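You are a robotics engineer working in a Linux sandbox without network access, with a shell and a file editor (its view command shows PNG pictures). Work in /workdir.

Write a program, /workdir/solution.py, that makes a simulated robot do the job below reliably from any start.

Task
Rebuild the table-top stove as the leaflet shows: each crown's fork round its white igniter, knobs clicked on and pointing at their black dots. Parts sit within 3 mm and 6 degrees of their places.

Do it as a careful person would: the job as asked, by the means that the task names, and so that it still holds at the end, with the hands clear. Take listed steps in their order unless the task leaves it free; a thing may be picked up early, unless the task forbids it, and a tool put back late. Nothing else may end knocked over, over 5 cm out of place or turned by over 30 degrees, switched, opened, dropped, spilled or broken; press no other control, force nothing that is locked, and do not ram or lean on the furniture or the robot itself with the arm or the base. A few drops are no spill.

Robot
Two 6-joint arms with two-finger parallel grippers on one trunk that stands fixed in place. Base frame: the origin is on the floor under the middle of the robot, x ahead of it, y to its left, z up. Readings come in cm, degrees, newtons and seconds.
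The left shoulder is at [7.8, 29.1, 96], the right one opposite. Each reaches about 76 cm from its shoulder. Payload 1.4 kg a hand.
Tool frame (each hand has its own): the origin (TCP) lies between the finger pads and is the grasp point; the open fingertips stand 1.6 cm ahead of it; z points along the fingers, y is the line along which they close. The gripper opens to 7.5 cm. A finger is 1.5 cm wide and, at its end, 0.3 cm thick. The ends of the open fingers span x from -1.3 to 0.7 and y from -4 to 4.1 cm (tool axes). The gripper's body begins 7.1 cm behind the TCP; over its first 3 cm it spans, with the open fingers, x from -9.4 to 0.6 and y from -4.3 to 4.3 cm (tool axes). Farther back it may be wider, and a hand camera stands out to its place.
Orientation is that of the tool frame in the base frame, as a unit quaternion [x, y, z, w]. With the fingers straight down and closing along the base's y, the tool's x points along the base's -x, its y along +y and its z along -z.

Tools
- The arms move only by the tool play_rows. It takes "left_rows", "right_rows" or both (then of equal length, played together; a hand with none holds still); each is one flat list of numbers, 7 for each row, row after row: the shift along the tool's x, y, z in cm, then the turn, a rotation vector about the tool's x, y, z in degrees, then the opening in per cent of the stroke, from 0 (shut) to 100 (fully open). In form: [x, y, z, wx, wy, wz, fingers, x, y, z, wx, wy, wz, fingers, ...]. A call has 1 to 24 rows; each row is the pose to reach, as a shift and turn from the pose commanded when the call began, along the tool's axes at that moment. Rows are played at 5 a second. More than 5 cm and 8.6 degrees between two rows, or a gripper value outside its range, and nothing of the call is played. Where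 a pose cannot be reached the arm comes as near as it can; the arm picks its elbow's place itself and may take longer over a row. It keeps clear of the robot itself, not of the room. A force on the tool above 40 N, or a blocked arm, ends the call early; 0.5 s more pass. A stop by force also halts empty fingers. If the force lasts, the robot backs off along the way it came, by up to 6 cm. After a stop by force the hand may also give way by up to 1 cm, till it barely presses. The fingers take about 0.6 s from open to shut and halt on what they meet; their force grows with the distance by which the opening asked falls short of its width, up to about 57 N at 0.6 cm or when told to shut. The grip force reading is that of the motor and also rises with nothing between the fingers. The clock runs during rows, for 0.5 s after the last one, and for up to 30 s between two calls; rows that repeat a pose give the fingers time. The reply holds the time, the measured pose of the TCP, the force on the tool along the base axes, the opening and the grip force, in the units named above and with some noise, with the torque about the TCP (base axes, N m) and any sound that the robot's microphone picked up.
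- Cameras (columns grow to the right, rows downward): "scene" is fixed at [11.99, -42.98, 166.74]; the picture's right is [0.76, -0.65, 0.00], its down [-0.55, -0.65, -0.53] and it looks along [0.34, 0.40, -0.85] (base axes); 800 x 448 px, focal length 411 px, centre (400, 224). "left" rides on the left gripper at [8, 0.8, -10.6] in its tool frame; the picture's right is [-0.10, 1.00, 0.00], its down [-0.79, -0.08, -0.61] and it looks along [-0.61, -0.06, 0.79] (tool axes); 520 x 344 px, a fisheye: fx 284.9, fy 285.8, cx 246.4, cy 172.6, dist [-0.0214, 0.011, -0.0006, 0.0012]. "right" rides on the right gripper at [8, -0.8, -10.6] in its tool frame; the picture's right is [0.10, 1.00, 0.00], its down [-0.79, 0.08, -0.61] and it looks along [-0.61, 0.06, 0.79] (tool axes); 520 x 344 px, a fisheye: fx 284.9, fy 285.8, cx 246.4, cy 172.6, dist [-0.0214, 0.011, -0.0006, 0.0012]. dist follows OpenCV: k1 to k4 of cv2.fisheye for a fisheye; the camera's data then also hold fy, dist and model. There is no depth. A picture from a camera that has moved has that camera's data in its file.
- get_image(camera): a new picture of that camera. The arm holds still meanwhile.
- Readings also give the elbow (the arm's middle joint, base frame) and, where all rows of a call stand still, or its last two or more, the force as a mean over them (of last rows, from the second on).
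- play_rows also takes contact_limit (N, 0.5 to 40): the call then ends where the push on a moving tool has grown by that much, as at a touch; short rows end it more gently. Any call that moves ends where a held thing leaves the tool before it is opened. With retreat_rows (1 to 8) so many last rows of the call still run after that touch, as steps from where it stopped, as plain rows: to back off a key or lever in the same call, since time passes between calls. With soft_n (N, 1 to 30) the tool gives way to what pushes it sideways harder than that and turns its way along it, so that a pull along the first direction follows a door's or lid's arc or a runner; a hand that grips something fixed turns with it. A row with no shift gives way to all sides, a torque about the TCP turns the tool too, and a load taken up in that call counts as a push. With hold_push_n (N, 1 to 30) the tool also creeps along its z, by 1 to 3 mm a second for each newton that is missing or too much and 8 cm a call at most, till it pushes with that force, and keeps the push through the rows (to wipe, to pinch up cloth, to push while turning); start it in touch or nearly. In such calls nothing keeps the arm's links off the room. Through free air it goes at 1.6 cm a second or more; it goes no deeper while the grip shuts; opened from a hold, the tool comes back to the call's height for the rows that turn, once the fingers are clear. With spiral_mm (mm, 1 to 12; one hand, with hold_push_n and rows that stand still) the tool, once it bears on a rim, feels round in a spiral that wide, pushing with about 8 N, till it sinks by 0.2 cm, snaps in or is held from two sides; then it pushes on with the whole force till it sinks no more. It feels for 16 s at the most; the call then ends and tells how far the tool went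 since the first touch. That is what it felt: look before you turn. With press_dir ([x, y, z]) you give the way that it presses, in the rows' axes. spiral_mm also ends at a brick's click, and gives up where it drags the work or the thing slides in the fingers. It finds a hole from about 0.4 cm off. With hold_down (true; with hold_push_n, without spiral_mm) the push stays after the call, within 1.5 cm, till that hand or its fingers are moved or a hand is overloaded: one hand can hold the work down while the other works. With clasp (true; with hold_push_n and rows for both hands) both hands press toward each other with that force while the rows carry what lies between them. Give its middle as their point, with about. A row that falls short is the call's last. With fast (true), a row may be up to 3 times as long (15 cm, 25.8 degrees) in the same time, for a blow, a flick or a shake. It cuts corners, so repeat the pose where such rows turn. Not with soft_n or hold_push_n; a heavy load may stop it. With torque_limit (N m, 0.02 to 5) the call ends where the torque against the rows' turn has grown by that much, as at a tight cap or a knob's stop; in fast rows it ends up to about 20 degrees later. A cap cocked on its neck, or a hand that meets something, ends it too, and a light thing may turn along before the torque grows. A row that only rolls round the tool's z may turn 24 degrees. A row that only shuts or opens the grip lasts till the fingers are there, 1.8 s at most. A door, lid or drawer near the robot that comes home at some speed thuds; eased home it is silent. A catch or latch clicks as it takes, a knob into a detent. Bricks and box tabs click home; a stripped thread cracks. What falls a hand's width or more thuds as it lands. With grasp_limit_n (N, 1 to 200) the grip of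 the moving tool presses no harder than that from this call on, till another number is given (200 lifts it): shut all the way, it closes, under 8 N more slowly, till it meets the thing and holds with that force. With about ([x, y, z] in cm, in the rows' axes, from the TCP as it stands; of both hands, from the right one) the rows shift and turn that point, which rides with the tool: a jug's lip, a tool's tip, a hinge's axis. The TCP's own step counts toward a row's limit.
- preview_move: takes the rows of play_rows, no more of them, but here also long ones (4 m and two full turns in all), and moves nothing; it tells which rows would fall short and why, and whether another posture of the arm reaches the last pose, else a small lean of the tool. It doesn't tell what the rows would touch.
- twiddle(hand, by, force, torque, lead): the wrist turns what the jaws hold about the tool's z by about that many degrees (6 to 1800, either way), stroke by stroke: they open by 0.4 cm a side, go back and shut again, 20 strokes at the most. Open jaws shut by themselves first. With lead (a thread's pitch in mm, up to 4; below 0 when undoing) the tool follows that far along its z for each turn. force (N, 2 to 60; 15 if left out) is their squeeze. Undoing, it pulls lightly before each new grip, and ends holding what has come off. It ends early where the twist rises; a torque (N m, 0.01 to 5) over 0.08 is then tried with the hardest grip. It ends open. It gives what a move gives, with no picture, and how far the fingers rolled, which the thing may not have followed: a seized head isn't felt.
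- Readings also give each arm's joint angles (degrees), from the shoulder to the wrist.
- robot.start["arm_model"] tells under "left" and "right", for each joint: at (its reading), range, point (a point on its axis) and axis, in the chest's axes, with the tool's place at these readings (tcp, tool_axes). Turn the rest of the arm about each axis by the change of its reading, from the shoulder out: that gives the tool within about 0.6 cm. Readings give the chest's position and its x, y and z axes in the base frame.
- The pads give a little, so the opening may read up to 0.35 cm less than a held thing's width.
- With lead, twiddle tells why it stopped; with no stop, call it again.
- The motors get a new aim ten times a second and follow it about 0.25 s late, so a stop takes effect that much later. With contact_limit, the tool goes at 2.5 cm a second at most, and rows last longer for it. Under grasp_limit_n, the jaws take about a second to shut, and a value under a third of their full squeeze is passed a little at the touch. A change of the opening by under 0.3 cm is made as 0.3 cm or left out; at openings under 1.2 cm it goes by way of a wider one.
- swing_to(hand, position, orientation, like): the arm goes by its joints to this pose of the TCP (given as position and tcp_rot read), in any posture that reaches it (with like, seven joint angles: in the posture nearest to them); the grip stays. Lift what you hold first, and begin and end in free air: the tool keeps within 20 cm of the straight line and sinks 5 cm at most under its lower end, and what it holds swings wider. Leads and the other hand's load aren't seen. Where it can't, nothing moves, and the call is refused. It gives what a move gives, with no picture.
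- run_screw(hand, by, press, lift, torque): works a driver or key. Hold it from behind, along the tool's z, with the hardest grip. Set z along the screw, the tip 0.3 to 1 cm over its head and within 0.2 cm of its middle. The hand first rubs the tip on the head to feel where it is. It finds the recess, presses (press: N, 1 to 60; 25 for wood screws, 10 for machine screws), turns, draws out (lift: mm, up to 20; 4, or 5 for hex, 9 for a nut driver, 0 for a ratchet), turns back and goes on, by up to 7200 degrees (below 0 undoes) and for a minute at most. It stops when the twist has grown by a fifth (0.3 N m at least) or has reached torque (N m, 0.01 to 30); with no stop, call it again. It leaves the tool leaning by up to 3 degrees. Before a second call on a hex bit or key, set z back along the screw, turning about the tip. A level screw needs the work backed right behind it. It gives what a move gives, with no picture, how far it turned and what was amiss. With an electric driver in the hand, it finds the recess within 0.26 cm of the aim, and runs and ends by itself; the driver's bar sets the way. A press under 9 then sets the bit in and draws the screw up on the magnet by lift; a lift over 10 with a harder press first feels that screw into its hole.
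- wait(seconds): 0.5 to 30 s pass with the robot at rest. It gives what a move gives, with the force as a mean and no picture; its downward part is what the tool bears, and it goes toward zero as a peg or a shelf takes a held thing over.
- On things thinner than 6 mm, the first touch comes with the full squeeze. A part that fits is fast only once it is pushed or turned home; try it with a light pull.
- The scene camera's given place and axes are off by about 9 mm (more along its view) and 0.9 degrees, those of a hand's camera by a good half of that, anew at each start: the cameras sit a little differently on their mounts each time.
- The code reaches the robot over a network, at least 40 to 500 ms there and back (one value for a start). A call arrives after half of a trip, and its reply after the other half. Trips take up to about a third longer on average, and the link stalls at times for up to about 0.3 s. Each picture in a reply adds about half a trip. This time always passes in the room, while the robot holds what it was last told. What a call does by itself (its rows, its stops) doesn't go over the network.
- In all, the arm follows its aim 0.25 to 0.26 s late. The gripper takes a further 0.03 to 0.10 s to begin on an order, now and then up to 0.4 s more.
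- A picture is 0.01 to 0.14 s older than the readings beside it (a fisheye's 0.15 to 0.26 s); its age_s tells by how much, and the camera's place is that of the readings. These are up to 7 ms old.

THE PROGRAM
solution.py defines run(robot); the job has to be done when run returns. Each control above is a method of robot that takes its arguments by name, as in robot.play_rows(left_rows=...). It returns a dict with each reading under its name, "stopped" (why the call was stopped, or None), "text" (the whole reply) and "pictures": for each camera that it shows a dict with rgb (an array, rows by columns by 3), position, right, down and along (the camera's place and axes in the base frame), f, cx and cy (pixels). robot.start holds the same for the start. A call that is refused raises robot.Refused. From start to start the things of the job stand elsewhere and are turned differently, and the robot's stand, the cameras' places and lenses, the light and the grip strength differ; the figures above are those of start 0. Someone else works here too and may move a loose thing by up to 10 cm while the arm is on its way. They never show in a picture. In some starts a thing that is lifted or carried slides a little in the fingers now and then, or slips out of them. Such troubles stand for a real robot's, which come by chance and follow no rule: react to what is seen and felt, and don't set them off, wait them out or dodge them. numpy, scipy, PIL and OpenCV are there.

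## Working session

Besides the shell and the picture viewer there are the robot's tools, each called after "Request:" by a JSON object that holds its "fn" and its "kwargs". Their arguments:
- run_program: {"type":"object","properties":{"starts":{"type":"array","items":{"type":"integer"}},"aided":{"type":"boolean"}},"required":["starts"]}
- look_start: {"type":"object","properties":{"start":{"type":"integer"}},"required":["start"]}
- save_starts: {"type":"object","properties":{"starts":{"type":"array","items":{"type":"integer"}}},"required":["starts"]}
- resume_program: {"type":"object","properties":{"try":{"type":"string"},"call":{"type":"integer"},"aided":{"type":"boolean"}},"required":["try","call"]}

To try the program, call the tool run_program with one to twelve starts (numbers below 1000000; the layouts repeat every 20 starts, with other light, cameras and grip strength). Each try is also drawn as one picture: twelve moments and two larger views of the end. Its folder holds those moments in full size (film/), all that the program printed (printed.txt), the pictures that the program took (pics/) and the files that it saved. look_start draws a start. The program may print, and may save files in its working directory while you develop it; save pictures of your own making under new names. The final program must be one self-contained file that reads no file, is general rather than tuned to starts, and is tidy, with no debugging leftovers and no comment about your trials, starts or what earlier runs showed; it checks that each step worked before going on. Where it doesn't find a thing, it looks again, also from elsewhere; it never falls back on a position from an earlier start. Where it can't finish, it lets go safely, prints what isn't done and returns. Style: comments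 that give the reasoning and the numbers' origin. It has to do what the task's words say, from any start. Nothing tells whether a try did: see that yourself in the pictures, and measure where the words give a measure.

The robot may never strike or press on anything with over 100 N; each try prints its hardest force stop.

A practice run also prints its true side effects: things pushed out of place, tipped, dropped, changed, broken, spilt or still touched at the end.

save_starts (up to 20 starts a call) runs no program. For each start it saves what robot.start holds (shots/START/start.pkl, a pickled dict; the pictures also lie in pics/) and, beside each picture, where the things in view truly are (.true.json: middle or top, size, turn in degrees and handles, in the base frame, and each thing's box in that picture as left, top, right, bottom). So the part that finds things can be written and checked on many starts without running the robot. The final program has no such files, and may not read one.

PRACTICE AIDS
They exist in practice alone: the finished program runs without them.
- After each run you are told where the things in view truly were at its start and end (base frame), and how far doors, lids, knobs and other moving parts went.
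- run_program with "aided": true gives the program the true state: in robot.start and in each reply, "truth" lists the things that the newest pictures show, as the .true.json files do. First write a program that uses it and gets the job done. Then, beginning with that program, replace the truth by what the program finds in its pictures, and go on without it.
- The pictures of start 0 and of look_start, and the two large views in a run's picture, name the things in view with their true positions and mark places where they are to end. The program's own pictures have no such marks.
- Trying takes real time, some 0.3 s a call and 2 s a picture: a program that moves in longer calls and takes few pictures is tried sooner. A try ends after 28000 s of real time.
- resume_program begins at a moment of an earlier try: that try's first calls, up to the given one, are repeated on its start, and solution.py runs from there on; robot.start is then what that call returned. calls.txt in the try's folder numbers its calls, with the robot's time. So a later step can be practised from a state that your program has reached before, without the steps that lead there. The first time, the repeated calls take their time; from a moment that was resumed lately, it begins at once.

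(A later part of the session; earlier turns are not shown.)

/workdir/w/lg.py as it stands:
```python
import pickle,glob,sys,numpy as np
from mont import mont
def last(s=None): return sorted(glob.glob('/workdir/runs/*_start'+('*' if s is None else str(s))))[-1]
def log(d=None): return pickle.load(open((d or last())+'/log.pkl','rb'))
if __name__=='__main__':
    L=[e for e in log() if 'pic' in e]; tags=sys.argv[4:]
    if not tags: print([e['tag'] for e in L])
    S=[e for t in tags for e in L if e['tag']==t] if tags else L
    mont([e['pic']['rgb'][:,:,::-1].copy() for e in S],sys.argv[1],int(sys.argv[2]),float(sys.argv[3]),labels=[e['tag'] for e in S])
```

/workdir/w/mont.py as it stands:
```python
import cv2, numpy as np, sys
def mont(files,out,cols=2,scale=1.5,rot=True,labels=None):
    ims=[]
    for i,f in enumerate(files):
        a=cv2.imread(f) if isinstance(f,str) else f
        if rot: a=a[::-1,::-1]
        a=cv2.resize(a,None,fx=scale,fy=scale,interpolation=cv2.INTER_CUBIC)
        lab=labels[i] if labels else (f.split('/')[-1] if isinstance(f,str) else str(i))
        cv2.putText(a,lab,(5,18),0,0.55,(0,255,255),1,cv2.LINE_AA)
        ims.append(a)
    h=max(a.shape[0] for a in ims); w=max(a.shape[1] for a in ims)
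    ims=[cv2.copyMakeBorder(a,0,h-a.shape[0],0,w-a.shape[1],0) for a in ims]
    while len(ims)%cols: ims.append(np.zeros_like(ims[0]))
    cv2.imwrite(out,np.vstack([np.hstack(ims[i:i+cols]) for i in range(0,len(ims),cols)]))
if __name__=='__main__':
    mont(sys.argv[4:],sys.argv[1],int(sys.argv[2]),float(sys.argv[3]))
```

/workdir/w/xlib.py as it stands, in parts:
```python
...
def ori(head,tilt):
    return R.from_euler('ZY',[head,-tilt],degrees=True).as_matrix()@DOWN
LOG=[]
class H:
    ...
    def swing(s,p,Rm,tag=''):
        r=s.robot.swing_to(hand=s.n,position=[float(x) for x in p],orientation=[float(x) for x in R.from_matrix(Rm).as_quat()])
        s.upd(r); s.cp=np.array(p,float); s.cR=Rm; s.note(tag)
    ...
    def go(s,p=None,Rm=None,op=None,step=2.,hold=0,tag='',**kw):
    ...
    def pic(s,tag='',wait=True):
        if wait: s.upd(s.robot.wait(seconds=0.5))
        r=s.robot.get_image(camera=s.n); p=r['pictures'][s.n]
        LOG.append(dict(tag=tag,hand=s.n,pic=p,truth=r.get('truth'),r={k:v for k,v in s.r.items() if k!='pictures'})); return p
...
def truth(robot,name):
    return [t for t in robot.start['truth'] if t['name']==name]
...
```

Request:
{"fn": "run_program", "kwargs": {"starts": [0], "aided": true}}

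```text
start 0: the program ran to its end; ended at 135 s after 93 calls; force stops 0; side effects: none; picture: runs/005_start0/film.png
truly, at the start (base frame, cm): table-top stove middle [60.2, 2.3, 77.4], turned -90.0 degrees; large burner crown middle [42.0, 14.1, 74.8], turned -141.0 degrees; large burner disc middle [56.8, -27.7, 74.6], turned -79.0 degrees; pan support middle [63.3, 34.8, 76.1], turned 157.0 degrees; small burner crown middle [40.8, -2.6, 74.8], turned 164.0 degrees; small burner disc middle [54.3, -35.8, 74.6], turned 89.0 degrees; pan support middle [72.9, -30.4, 76.1], turned -98.0 degrees; medium burner crown middle [43.7, 5.0, 74.8], turned 89.0 degrees; medium burner disc middle [43.0, -26.6, 74.6], turned -151.0 degrees; pan support middle [46.4, 37.1, 76.1], turned -97.0 degrees; red stove knob middle [41.0, 23.2, 75.2], turned -104.0 degrees; red stove knob middle [40.6, -10.1, 75.2], turned -109.0 degrees; red stove knob middle [42.5, -16.7, 75.2], turned -49.0 degrees
truly, at the end (base frame, cm): table-top stove middle [60.2, 2.3, 77.4], turned -90.0 degrees; large burner crown middle [41.8, 14.5, 74.8], turned -140.0 degrees; large burner disc middle [56.8, -27.7, 74.6], turned -79.0 degrees; pan support middle [63.3, 34.8, 76.1], turned 157.0 degrees; small burner crown middle [40.8, -2.6, 74.8], turned 164.0 degrees; small burner disc middle [54.3, -35.8, 74.6], turned 89.0 degrees; pan support middle [72.9, -30.4, 76.1], turned -98.0 degrees; medium burner crown middle [43.7, 5.0, 74.8], turned 89.0 degrees; medium burner disc middle [43.0, -26.6, 74.6], turned -151.0 degrees; pan support middle [46.4, 37.1, 76.1], turned -97.0 degrees; red stove knob middle [41.4, 23.1, 75.2], turned -105.0 degrees; red stove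 knob middle [40.6, -10.1, 75.2], turned -109.0 degrees; red stove knob middle [42.5, -16.7, 75.2], turned -49.0 degrees; leaflet middle [83.1, 1.2, 87.3], turned -91.0 degrees
knob t 41.0 p [41.21 22.98 76.25] cmd-p [ 0.11 -0.03 -0.14] F [-0.6 -0.7 -0.2] w 3.26 g 22.5
crown t 82.8 p [42.45 13.91 75.93] cmd-p [-0.03  0.01 -0.06] F [-0.1 -0.4  0.4] w 5.45 g 21.8
push 26.0 t 121.0 p [53.8  26.03 77.69] cmd-p [ 0.2  -0.03 -0.19] F [0.  0.2 1.2] w 0.0 g 10.8
push 25.5 t 122.2 p [53.89 25.57 77.64] cmd-p [ 0.11 -0.07 -0.14] F [-0.8 -0.6 -0.4] w 0.0 g 10.6
push 25.0 t 123.3 p [53.98 25.06 77.67] cmd-p [ 0.02 -0.06 -0.17] F [0.3 0.  0.3] w 0.0 g 11.0
push 24.5 t 124.5 p [53.97 24.65 77.63] cmd-p [ 0.03 -0.15 -0.13] F [-0.5 -0.2 -0.7] w 0.0 g 10.5
push 24.0 t 125.7 p [53.97 24.46 77.65] cmd-p [ 0.03 -0.46 -0.15] F [-1.1  1.3  0.6] w 0.0 g 10.7
push 23.5 t 126.9 p [53.96 24.41 77.68] cmd-p [ 0.04 -0.91 -0.18] F [-1.6  2.1  0.8] w 0.0 g 10.7
push 23.0 t 128.0 p [53.96 24.38 77.7 ] cmd-p [ 0.04 -1.38 -0.2 ] F [-1.8  2.8  0.8] w 0.0 g 11.0
push 22.5 t 129.2 p [53.96 24.35 77.73] cmd-p [ 0.04 -1.85 -0.23] F [-1.2  3.3  1. ] w 0.0 g 10.4
push 22.0 t 130.4 p [53.95 24.33 77.75] cmd-p [ 0.05 -2.33 -0.25] F [-2.2  5.9  1.4] w 0.0 g 11.1
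push 21.5 t 131.6 p [53.96 24.31 77.74] cmd-p [ 0.04 -2.81 -0.24] F [-1.8  6.1  1.8] w 0.0 g 10.9
```

```bash
cd /workdir/w; python3 lg.py a.png 2 1.7 spindle spindle2 spindle3 boss side side2;  python3 lg.py b.png 3 1.2 knobpre knobup knobunder knobunder2 crownpre crownup crownunder crownunder2
```

```text
(no output)
```

View /workdir/w/a.png

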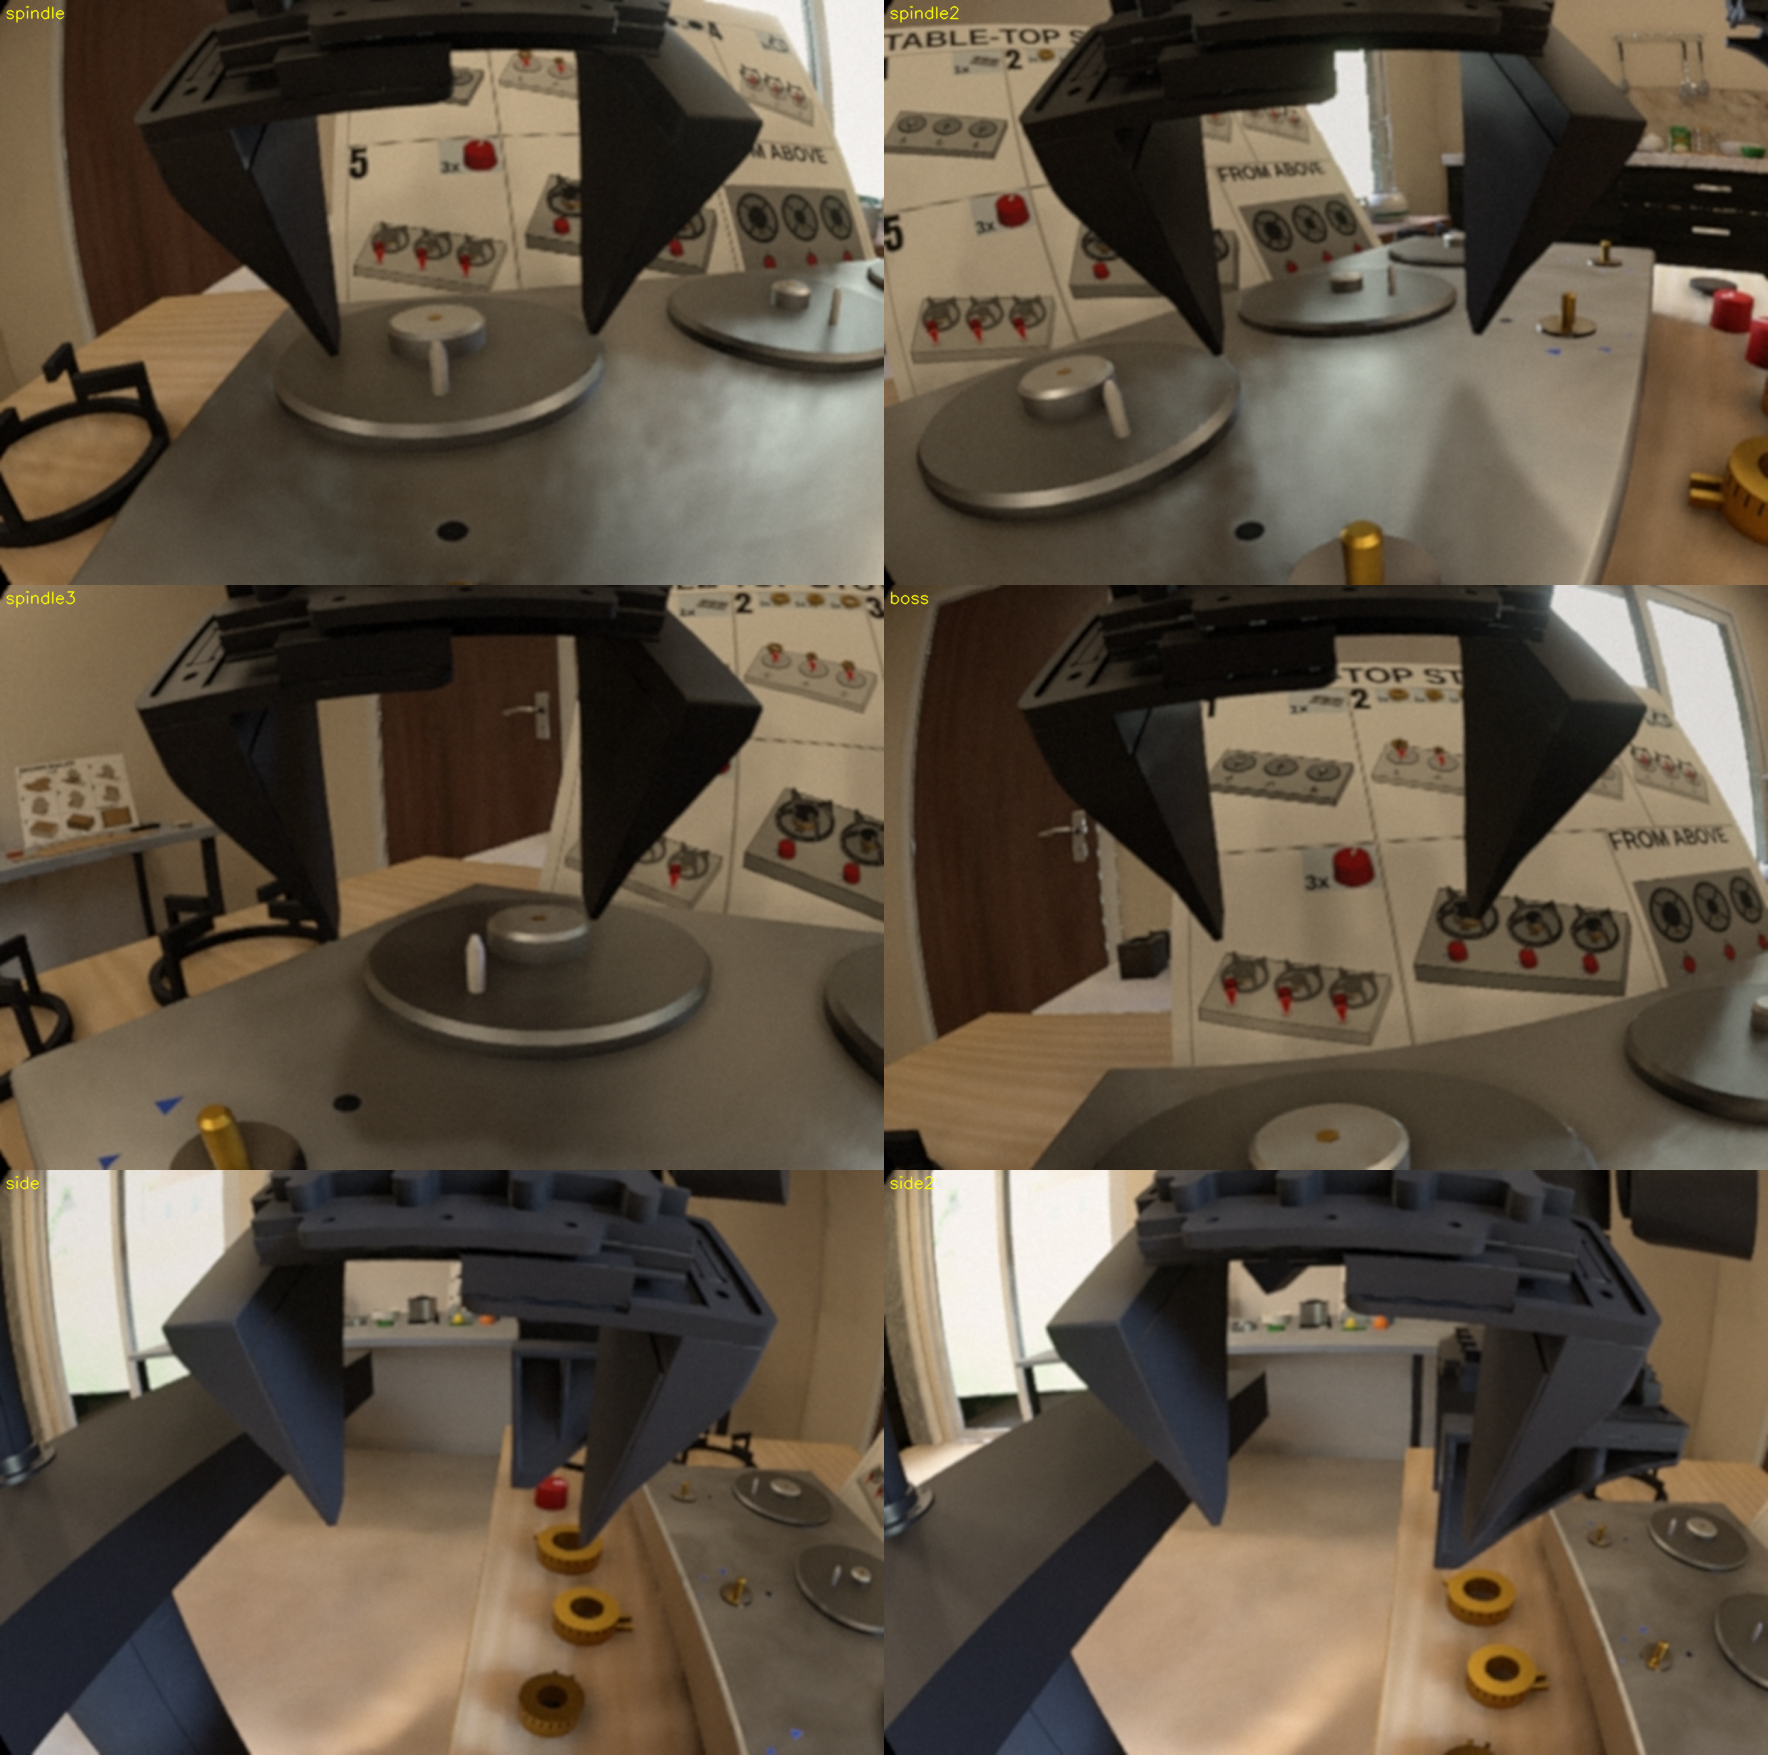

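View /workdir/w/b.png

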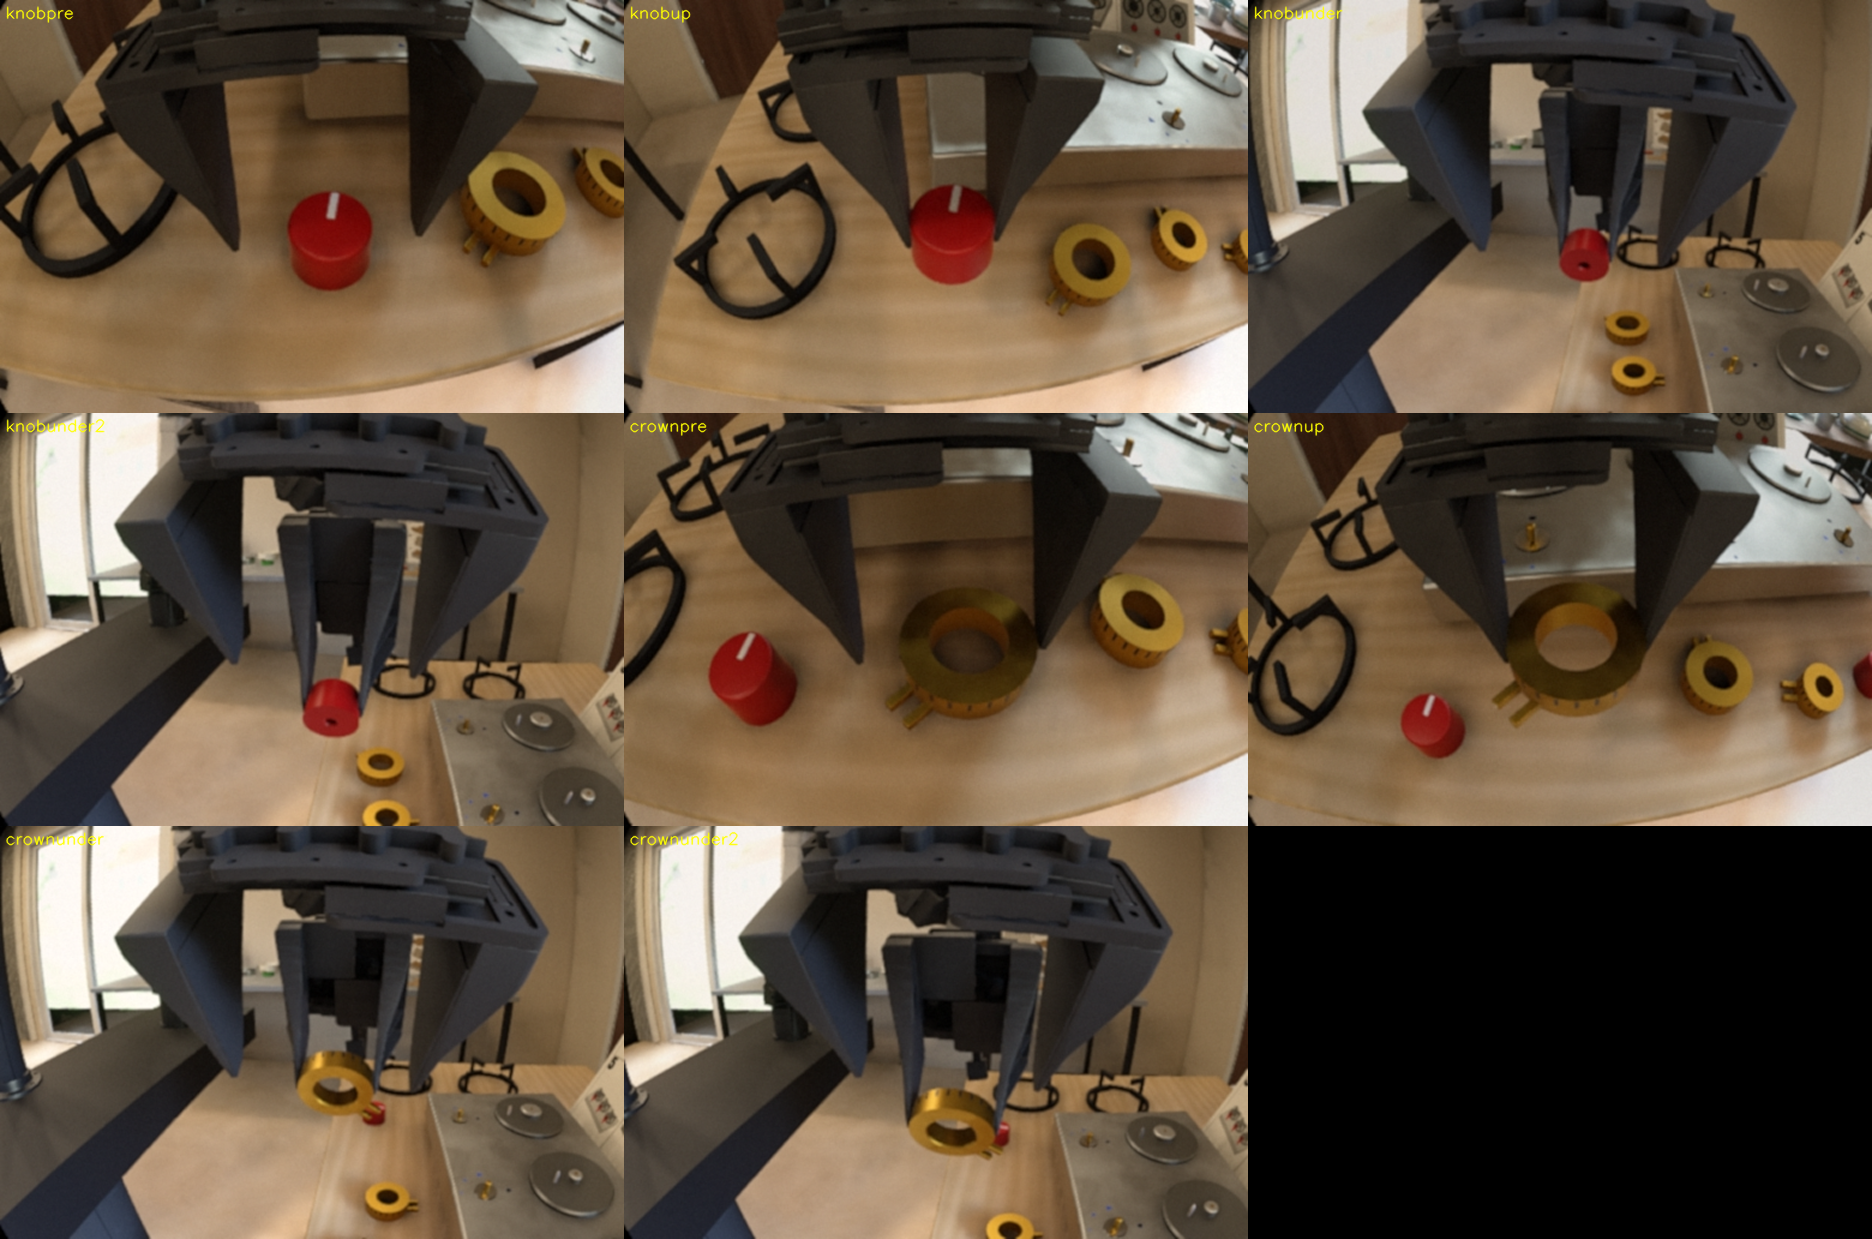

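```bash
cd /workdir; cat > w/e4.py <<'EOF'
def main(robot):
    L=H(robot,'left'); Rr=H(robot,'right')
    LOG.append(dict(tag='start',truth=robot.start['truth'],arm_model=robot.start['arm_model']))
    x,y=truth(robot,'table-top stove')[0]['centre'][:2]
    rng=np.random.default_rng(int(x*100+y*10))
    for h,sg,o in ((L,1,Rr),(Rr,-1,L)):
        o.swing([28,-sg*40,100],ori(0,0))
        def view(p,head,tilt,tag,op=100):
            p=np.array(p,float); base=np.array([6,30*sg]); d=p[:2]-base; az=np.degrees(np.arctan2(d[1],d[0]))
            lim=np.interp(tilt,[0,15,30,45],[45,52,59,65])-abs(head)*0.06-max(0,p[2]-85)*(0.35 if tilt<25 else 0.15)
            if np.linalg.norm(d)>lim: p[:2]=base+d*lim/np.linalg.norm(d)
            h.go(np.r_[(h.cp[:2]+p[:2])/2,max(h.cp[2],p[2],88)],step=4,op=op)
            h.go(p,ori(az+head,tilt),step=3); h.pic(tag)
        h.swing([36,sg*16,100],ori(0,0))
        view([38,y+sg*8,104],sg*20,15,'high')
        view([44,y+sg*4,98],sg*10,15,'high2',op=0)
        view([x-8,y+sg*14,90],0,15,'v1',op=50)
        view([x-7,y+sg*14,85],sg*15,20,'v2',op=45)
        view([x+1,y+sg*14,85],0,33,'v3',op=70)
        view([x+2,y,85],0,42,'v4',op=50)
        view([x-7,y,86],sg*15,25,'v5',op=45)
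        view([x-6,y+sg*8,88],-sg*35,25,'v6',op=8)
        view([x-8,y+sg*6,88],sg*50,20,'v7')
        view([x-16,y+sg*8,86],sg*20,0,'v8')
        view([x-17,y,83],sg*25,40,'v9')
        view([x-16,y+sg*12,84],sg*80,0,'v10')
        view([x-16,y+sg*18,86],-sg*60,0,'v11')
        view([x-12,y+sg*30,86],0,10,'v12')
        view([x-4,y+sg*30,84],-sg*10,28,'v13')
        view([x+8,y+sg*31,86],-sg*10,40,'v14')
        view([x-16,y+sg*28,98],0,10,'v15')
    LOG.append(dict(tag='scene',pic=robot.get_image(camera='scene')['pictures']['scene']))
EOF
cat w/xlib.py w/e4.py > solution.py
```

```text
(no output)
```

Request:
{"fn": "run_program", "kwargs": {"starts": [1,2,4,7,9,13], "aided": true}}

```text
start 1: the program ran to its end; ended at 168 s after 141 calls; force stops 0; side effects: none; picture: runs/006_start1/film.png
truly, at the start (base frame, cm): table-top stove middle [59.4, -7.3, 77.4], turned -89.0 degrees; large burner crown middle [42.5, 4.7, 74.8], turned -159.0 degrees; large burner disc middle [50.6, -34.6, 74.6], turned -106.0 degrees; pan support middle [68.2, 23.4, 76.1], turned 81.0 degrees; small burner crown middle [41.3, -13.0, 74.8], turned -21.0 degrees; small burner disc middle [59.2, -39.7, 74.6], turned -156.0 degrees; pan support middle [78.6, -38.4, 76.1], turned 13.0 degrees; medium burner crown middle [41.9, -4.9, 74.8], turned 89.0 degrees; medium burner disc middle [42.0, -35.7, 74.6], turned -15.0 degrees; pan support middle [47.3, 30.1, 76.1], turned 18.0 degrees; red stove knob middle [42.1, 14.9, 75.2], turned 57.0 degrees; red stove knob middle [41.1, -21.3, 75.2], turned -104.0 degrees; red stove knob middle [39.7, -28.4, 75.2], turned 61.0 degrees
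truly, at the end (base frame, cm): table-top stove middle [59.4, -7.3, 77.4], turned -89.0 degrees; large burner crown middle [42.5, 4.7, 74.8], turned -159.0 degrees; large burner disc middle [50.6, -34.6, 74.6], turned -106.0 degrees; pan support middle [68.2, 23.4, 76.1], turned 81.0 degrees; small burner crown middle [41.3, -13.0, 74.8], turned -21.0 degrees; small burner disc middle [59.2, -39.7, 74.6], turned -156.0 degrees; pan support middle [78.6, -38.4, 76.1], turned 13.0 degrees; medium burner crown middle [41.9, -4.9, 74.8], turned 89.0 degrees; medium burner disc middle [42.0, -35.7, 74.6], turned -15.0 degrees; pan support middle [47.3, 30.1, 76.1], turned 18.0 degrees; red stove knob middle [42.1, 14.9, 75.2], turned 57.0 degrees; red stove knob middle [41.1, -21.3, 75.2], turned -104.0 degrees; red stove knob middle [39.7, -28.4, 75.2], turned 61.0 degrees

start 2: the program ran to its end; ended at 145 s after 141 calls; force stops 0; side effects: none; picture: runs/006_start2/film.png
truly, at the start (base frame, cm): table-top stove middle [56.6, 5.3, 77.4], turned -91.0 degrees; large burner crown middle [40.2, 17.3, 74.8], turned 0.0 degrees; large burner disc middle [52.7, -32.9, 74.6], turned -106.0 degrees; pan support middle [60.6, 37.3, 76.1], turned 130.0 degrees; small burner crown middle [35.9, 0.5, 74.8], turned -89.0 degrees; small burner disc middle [46.6, -23.0, 74.6], turned -58.0 degrees; pan support middle [67.1, -28.1, 76.1], turned -117.0 degrees; medium burner crown middle [40.0, 8.0, 74.8], turned 82.0 degrees; medium burner disc middle [43.7, -33.1, 74.6], turned 161.0 degrees; pan support middle [40.9, 39.0, 76.1], turned -129.0 degrees; red stove knob middle [33.3, 26.7, 75.2], turned -79.0 degrees; red stove knob middle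 [39.4, -9.8, 75.2], turned 62.0 degrees; red stove knob middle [39.6, -22.8, 75.2], turned -18.0 degrees
truly, at the end (base frame, cm): table-top stove middle [56.6, 5.3, 77.4], turned -91.0 degrees; large burner crown middle [40.2, 17.3, 74.8], turned 0.0 degrees; large burner disc middle [52.7, -32.9, 74.6], turned -106.0 degrees; pan support middle [60.6, 37.3, 76.1], turned 130.0 degrees; small burner crown middle [35.9, 0.5, 74.8], turned -89.0 degrees; small burner disc middle [46.6, -23.0, 74.6], turned -58.0 degrees; pan support middle [67.1, -28.1, 76.1], turned -117.0 degrees; medium burner crown middle [40.0, 8.0, 74.8], turned 82.0 degrees; medium burner disc middle [43.7, -33.1, 74.6], turned 161.0 degrees; pan support middle [40.9, 39.0, 76.1], turned -129.0 degrees; red stove knob middle [33.3, 26.7, 75.2], turned -79.0 degrees; red stove knob middle [39.4, -9.8, 75.2], turned 62.0 degrees; red stove knob middle [39.6, -22.8, 75.2], turned -18.0 degrees

start 4: the program ran to its end; ended at 170 s after 141 calls; force stops 0; side effects: none; picture: runs/006_start4/film.png
truly, at the start (base frame, cm): table-top stove middle [55.8, 0.1, 77.4], turned -90.0 degrees; large burner crown middle [38.3, 9.5, 74.8], turned -167.0 degrees; large burner disc middle [46.1, -28.2, 74.6], turned 109.0 degrees; pan support middle [70.4, 32.9, 76.1], turned 97.0 degrees; small burner crown middle [39.3, -9.0, 74.8], turned -143.0 degrees; small burner disc middle [54.4, -35.6, 74.6], turned 166.0 degrees; pan support middle [72.4, -35.0, 76.1], turned -35.0 degrees; medium burner crown middle [38.7, 1.0, 74.8], turned 91.0 degrees; medium burner disc middle [40.3, -38.5, 74.6], turned 156.0 degrees; pan support middle [41.3, 35.6, 76.1], turned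 -155.0 degrees; red stove knob middle [40.5, 23.0, 75.2], turned 34.0 degrees; red stove knob middle [35.7, -16.7, 75.2], turned -101.0 degrees; red stove knob middle [36.6, -30.3, 75.2], turned 143.0 degrees
truly, at the end (base frame, cm): table-top stove middle [55.8, 0.1, 77.4], turned -90.0 degrees; large burner crown middle [38.3, 9.5, 74.8], turned -167.0 degrees; large burner disc middle [46.1, -28.2, 74.6], turned 109.0 degrees; pan support middle [70.4, 32.9, 76.1], turned 97.0 degrees; small burner crown middle [39.3, -9.0, 74.8], turned -143.0 degrees; small burner disc middle [54.4, -35.6, 74.6], turned 166.0 degrees; pan support middle [72.4, -35.0, 76.1], turned -35.0 degrees; medium burner crown middle [38.7, 1.0, 74.8], turned 91.0 degrees; medium burner disc middle [40.3, -38.5, 74.6], turned 156.0 degrees; pan support middle [41.3, 35.6, 76.1], turned -155.0 degrees; red stove knob middle [40.5, 23.0, 75.2], turned 34.0 degrees; red stove knob middle [35.7, -16.7, 75.2], turned -101.0 degrees; red stove knob middle [36.6, -30.3, 75.2], turned 143.0 degrees

start 7: the program ran to its end; ended at 165 s after 141 calls; force stops 0; side effects: none; picture: runs/006_start7/film.png
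truly, at the start (base frame, cm): table-top stove middle [65.3, -3.5, 77.4], turned -89.0 degrees; large burner crown middle [46.8, 9.8, 74.8], turned 124.0 degrees; large burner disc middle [56.7, -31.5, 74.6], turned -124.0 degrees; pan support middle [67.1, 30.6, 76.1], turned -68.0 degrees; small burner crown middle [46.6, -8.7, 74.8], turned -175.0 degrees; small burner disc middle [45.5, -30.3, 74.6], turned -9.0 degrees; pan support middle [75.8, -33.8, 76.1], turned -5.0 degrees; medium burner crown middle [47.5, 0.2, 74.8], turned 95.0 degrees; medium burner disc middle [51.7, -41.8, 74.6], turned -132.0 degrees; pan support middle [49.1, 32.5, 76.1], turned 76.0 degrees; red stove knob middle [48.0, 19.1, 75.2], turned -69.0 degrees; red stove knob middle [44.7, -15.2, 75.2], turned -104.0 degrees; red stove knob middle [49.9, -21.6, 75.2], turned -99.0 degrees
truly, at the end (base frame, cm): table-top stove middle [65.3, -3.5, 77.4], turned -89.0 degrees; large burner crown middle [46.8, 9.8, 74.8], turned 124.0 degrees; large burner disc middle [56.7, -31.5, 74.6], turned -124.0 degrees; pan support middle [67.1, 30.6, 76.1], turned -68.0 degrees; small burner crown middle [46.6, -8.7, 74.8], turned -175.0 degrees; small burner disc middle [45.5, -30.3, 74.6], turned -9.0 degrees; pan support middle [75.8, -33.8, 76.1], turned -5.0 degrees; medium burner crown middle [47.5, 0.2, 74.8], turned 95.0 degrees; medium burner disc middle [51.7, -41.8, 74.6], turned -132.0 degrees; pan support middle [49.1, 32.5, 76.1], turned 76.0 degrees; red stove knob middle [48.0, 19.1, 75.2], turned -69.0 degrees; red stove knob middle [44.7, -15.2, 75.2], turned -104.0 degrees; red stove knob middle [49.9, -21.6, 75.2], turned -99.0 degrees

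start 9: the program ran to its end; ended at 142 s after 141 calls; force stops 0; side effects: none; picture: runs/006_start9/film.png
truly, at the start (base frame, cm): table-top stove middle [66.1, -12.0, 77.4], turned -91.0 degrees; large burner crown middle [47.2, -1.1, 74.8], turned -155.0 degrees; large burner disc middle [55.0, -41.5, 74.6], turned -66.0 degrees; pan support middle [71.1, 22.5, 76.1], turned -103.0 degrees; small burner crown middle [49.7, -21.7, 74.8], turned 139.0 degrees; small burner disc middle [56.2, -49.8, 74.6], turned 8.0 degrees; pan support middle [72.4, -44.5, 76.1], turned -21.0 degrees; medium burner crown middle [47.9, -11.2, 74.8], turned 178.0 degrees; medium burner disc middle [42.3, -47.3, 74.6], turned 69.0 degrees; pan support middle [51.8, 20.1, 76.1], turned -51.0 degrees; red stove knob middle [49.1, 7.4, 75.2], turned -51.0 degrees; red stove knob middle [42.2, -29.3, 75.2], turned 75.0 degrees; red stove knob middle [49.1, -33.4, 75.2], turned -47.0 degrees
truly, at the end (base frame, cm): table-top stove middle [66.1, -12.0, 77.4], turned -91.0 degrees; large burner crown middle [47.2, -1.1, 74.8], turned -155.0 degrees; large burner disc middle [55.0, -41.5, 74.6], turned -66.0 degrees; pan support middle [71.1, 22.5, 76.1], turned -103.0 degrees; small burner crown middle [49.7, -21.7, 74.8], turned 139.0 degrees; small burner disc middle [56.2, -49.8, 74.6], turned 8.0 degrees; pan support middle [72.4, -44.5, 76.1], turned -21.0 degrees; medium burner crown middle [47.9, -11.2, 74.8], turned 178.0 degrees; medium burner disc middle [42.3, -47.3, 74.6], turned 69.0 degrees; pan support middle [51.8, 20.1, 76.1], turned -51.0 degrees; red stove knob middle [49.1, 7.4, 75.2], turned -51.0 degrees; red stove knob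 middle [42.2, -29.3, 75.2], turned 75.0 degrees; red stove knob middle [49.1, -33.4, 75.2], turned -47.0 degrees

start 13: the program ran to its end; ended at 209 s after 141 calls; force stops 0; side effects: none; picture: runs/006_start13/film.png
truly, at the start (base frame, cm): table-top stove middle [56.1, 9.5, 77.4], turned -89.0 degrees; large burner crown middle [37.6, 17.5, 74.8], turned 95.0 degrees; large burner disc middle [59.6, -21.2, 74.6], turned -91.0 degrees; pan support middle [65.8, 44.5, 76.1], turned 178.0 degrees; small burner crown middle [36.7, 1.0, 74.8], turned -30.0 degrees; small burner disc middle [41.2, -26.8, 74.6], turned 142.0 degrees; pan support middle [77.7, -27.8, 76.1], turned 152.0 degrees; medium burner crown middle [38.9, 9.1, 74.8], turned -147.0 degrees; medium burner disc middle [36.0, -19.7, 74.6], turned -95.0 degrees; pan support middle [43.1, 42.4, 76.1], turned -118.0 degrees; red stove knob middle [38.6, 29.3, 75.2], turned -83.0 degrees; red stove knob middle [36.7, -6.1, 75.2], turned -110.0 degrees; red stove knob middle [48.0, -19.9, 75.2], turned -63.0 degrees
truly, at the end (base frame, cm): table-top stove middle [56.1, 9.5, 77.4], turned -89.0 degrees; large burner crown middle [37.6, 17.5, 74.8], turned 95.0 degrees; large burner disc middle [59.6, -21.2, 74.6], turned -91.0 degrees; pan support middle [65.8, 44.5, 76.1], turned 178.0 degrees; small burner crown middle [36.7, 1.0, 74.8], turned -30.0 degrees; small burner disc middle [41.2, -26.8, 74.6], turned 142.0 degrees; pan support middle [77.7, -27.8, 76.1], turned 152.0 degrees; medium burner crown middle [38.9, 9.1, 74.8], turned -147.0 degrees; medium burner disc middle [36.0, -19.7, 74.6], turned -95.0 degrees; pan support middle [43.1, 42.4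, 76.1], turned -118.0 degrees; red stove knob middle [38.6, 29.3, 75.2], turned -83.0 degrees; red stove knob middle [36.7, -6.1, 75.2], turned -110.0 degrees; red stove knob middle [48.0, -19.9, 75.2], turned -63.0 degrees
```

```bash
cd /workdir; ls runs
```

```text
002_start11
003_start0
004_start0
005_start0
006_start1
006_start13
006_start2
006_start4
006_start7
006_start9
```

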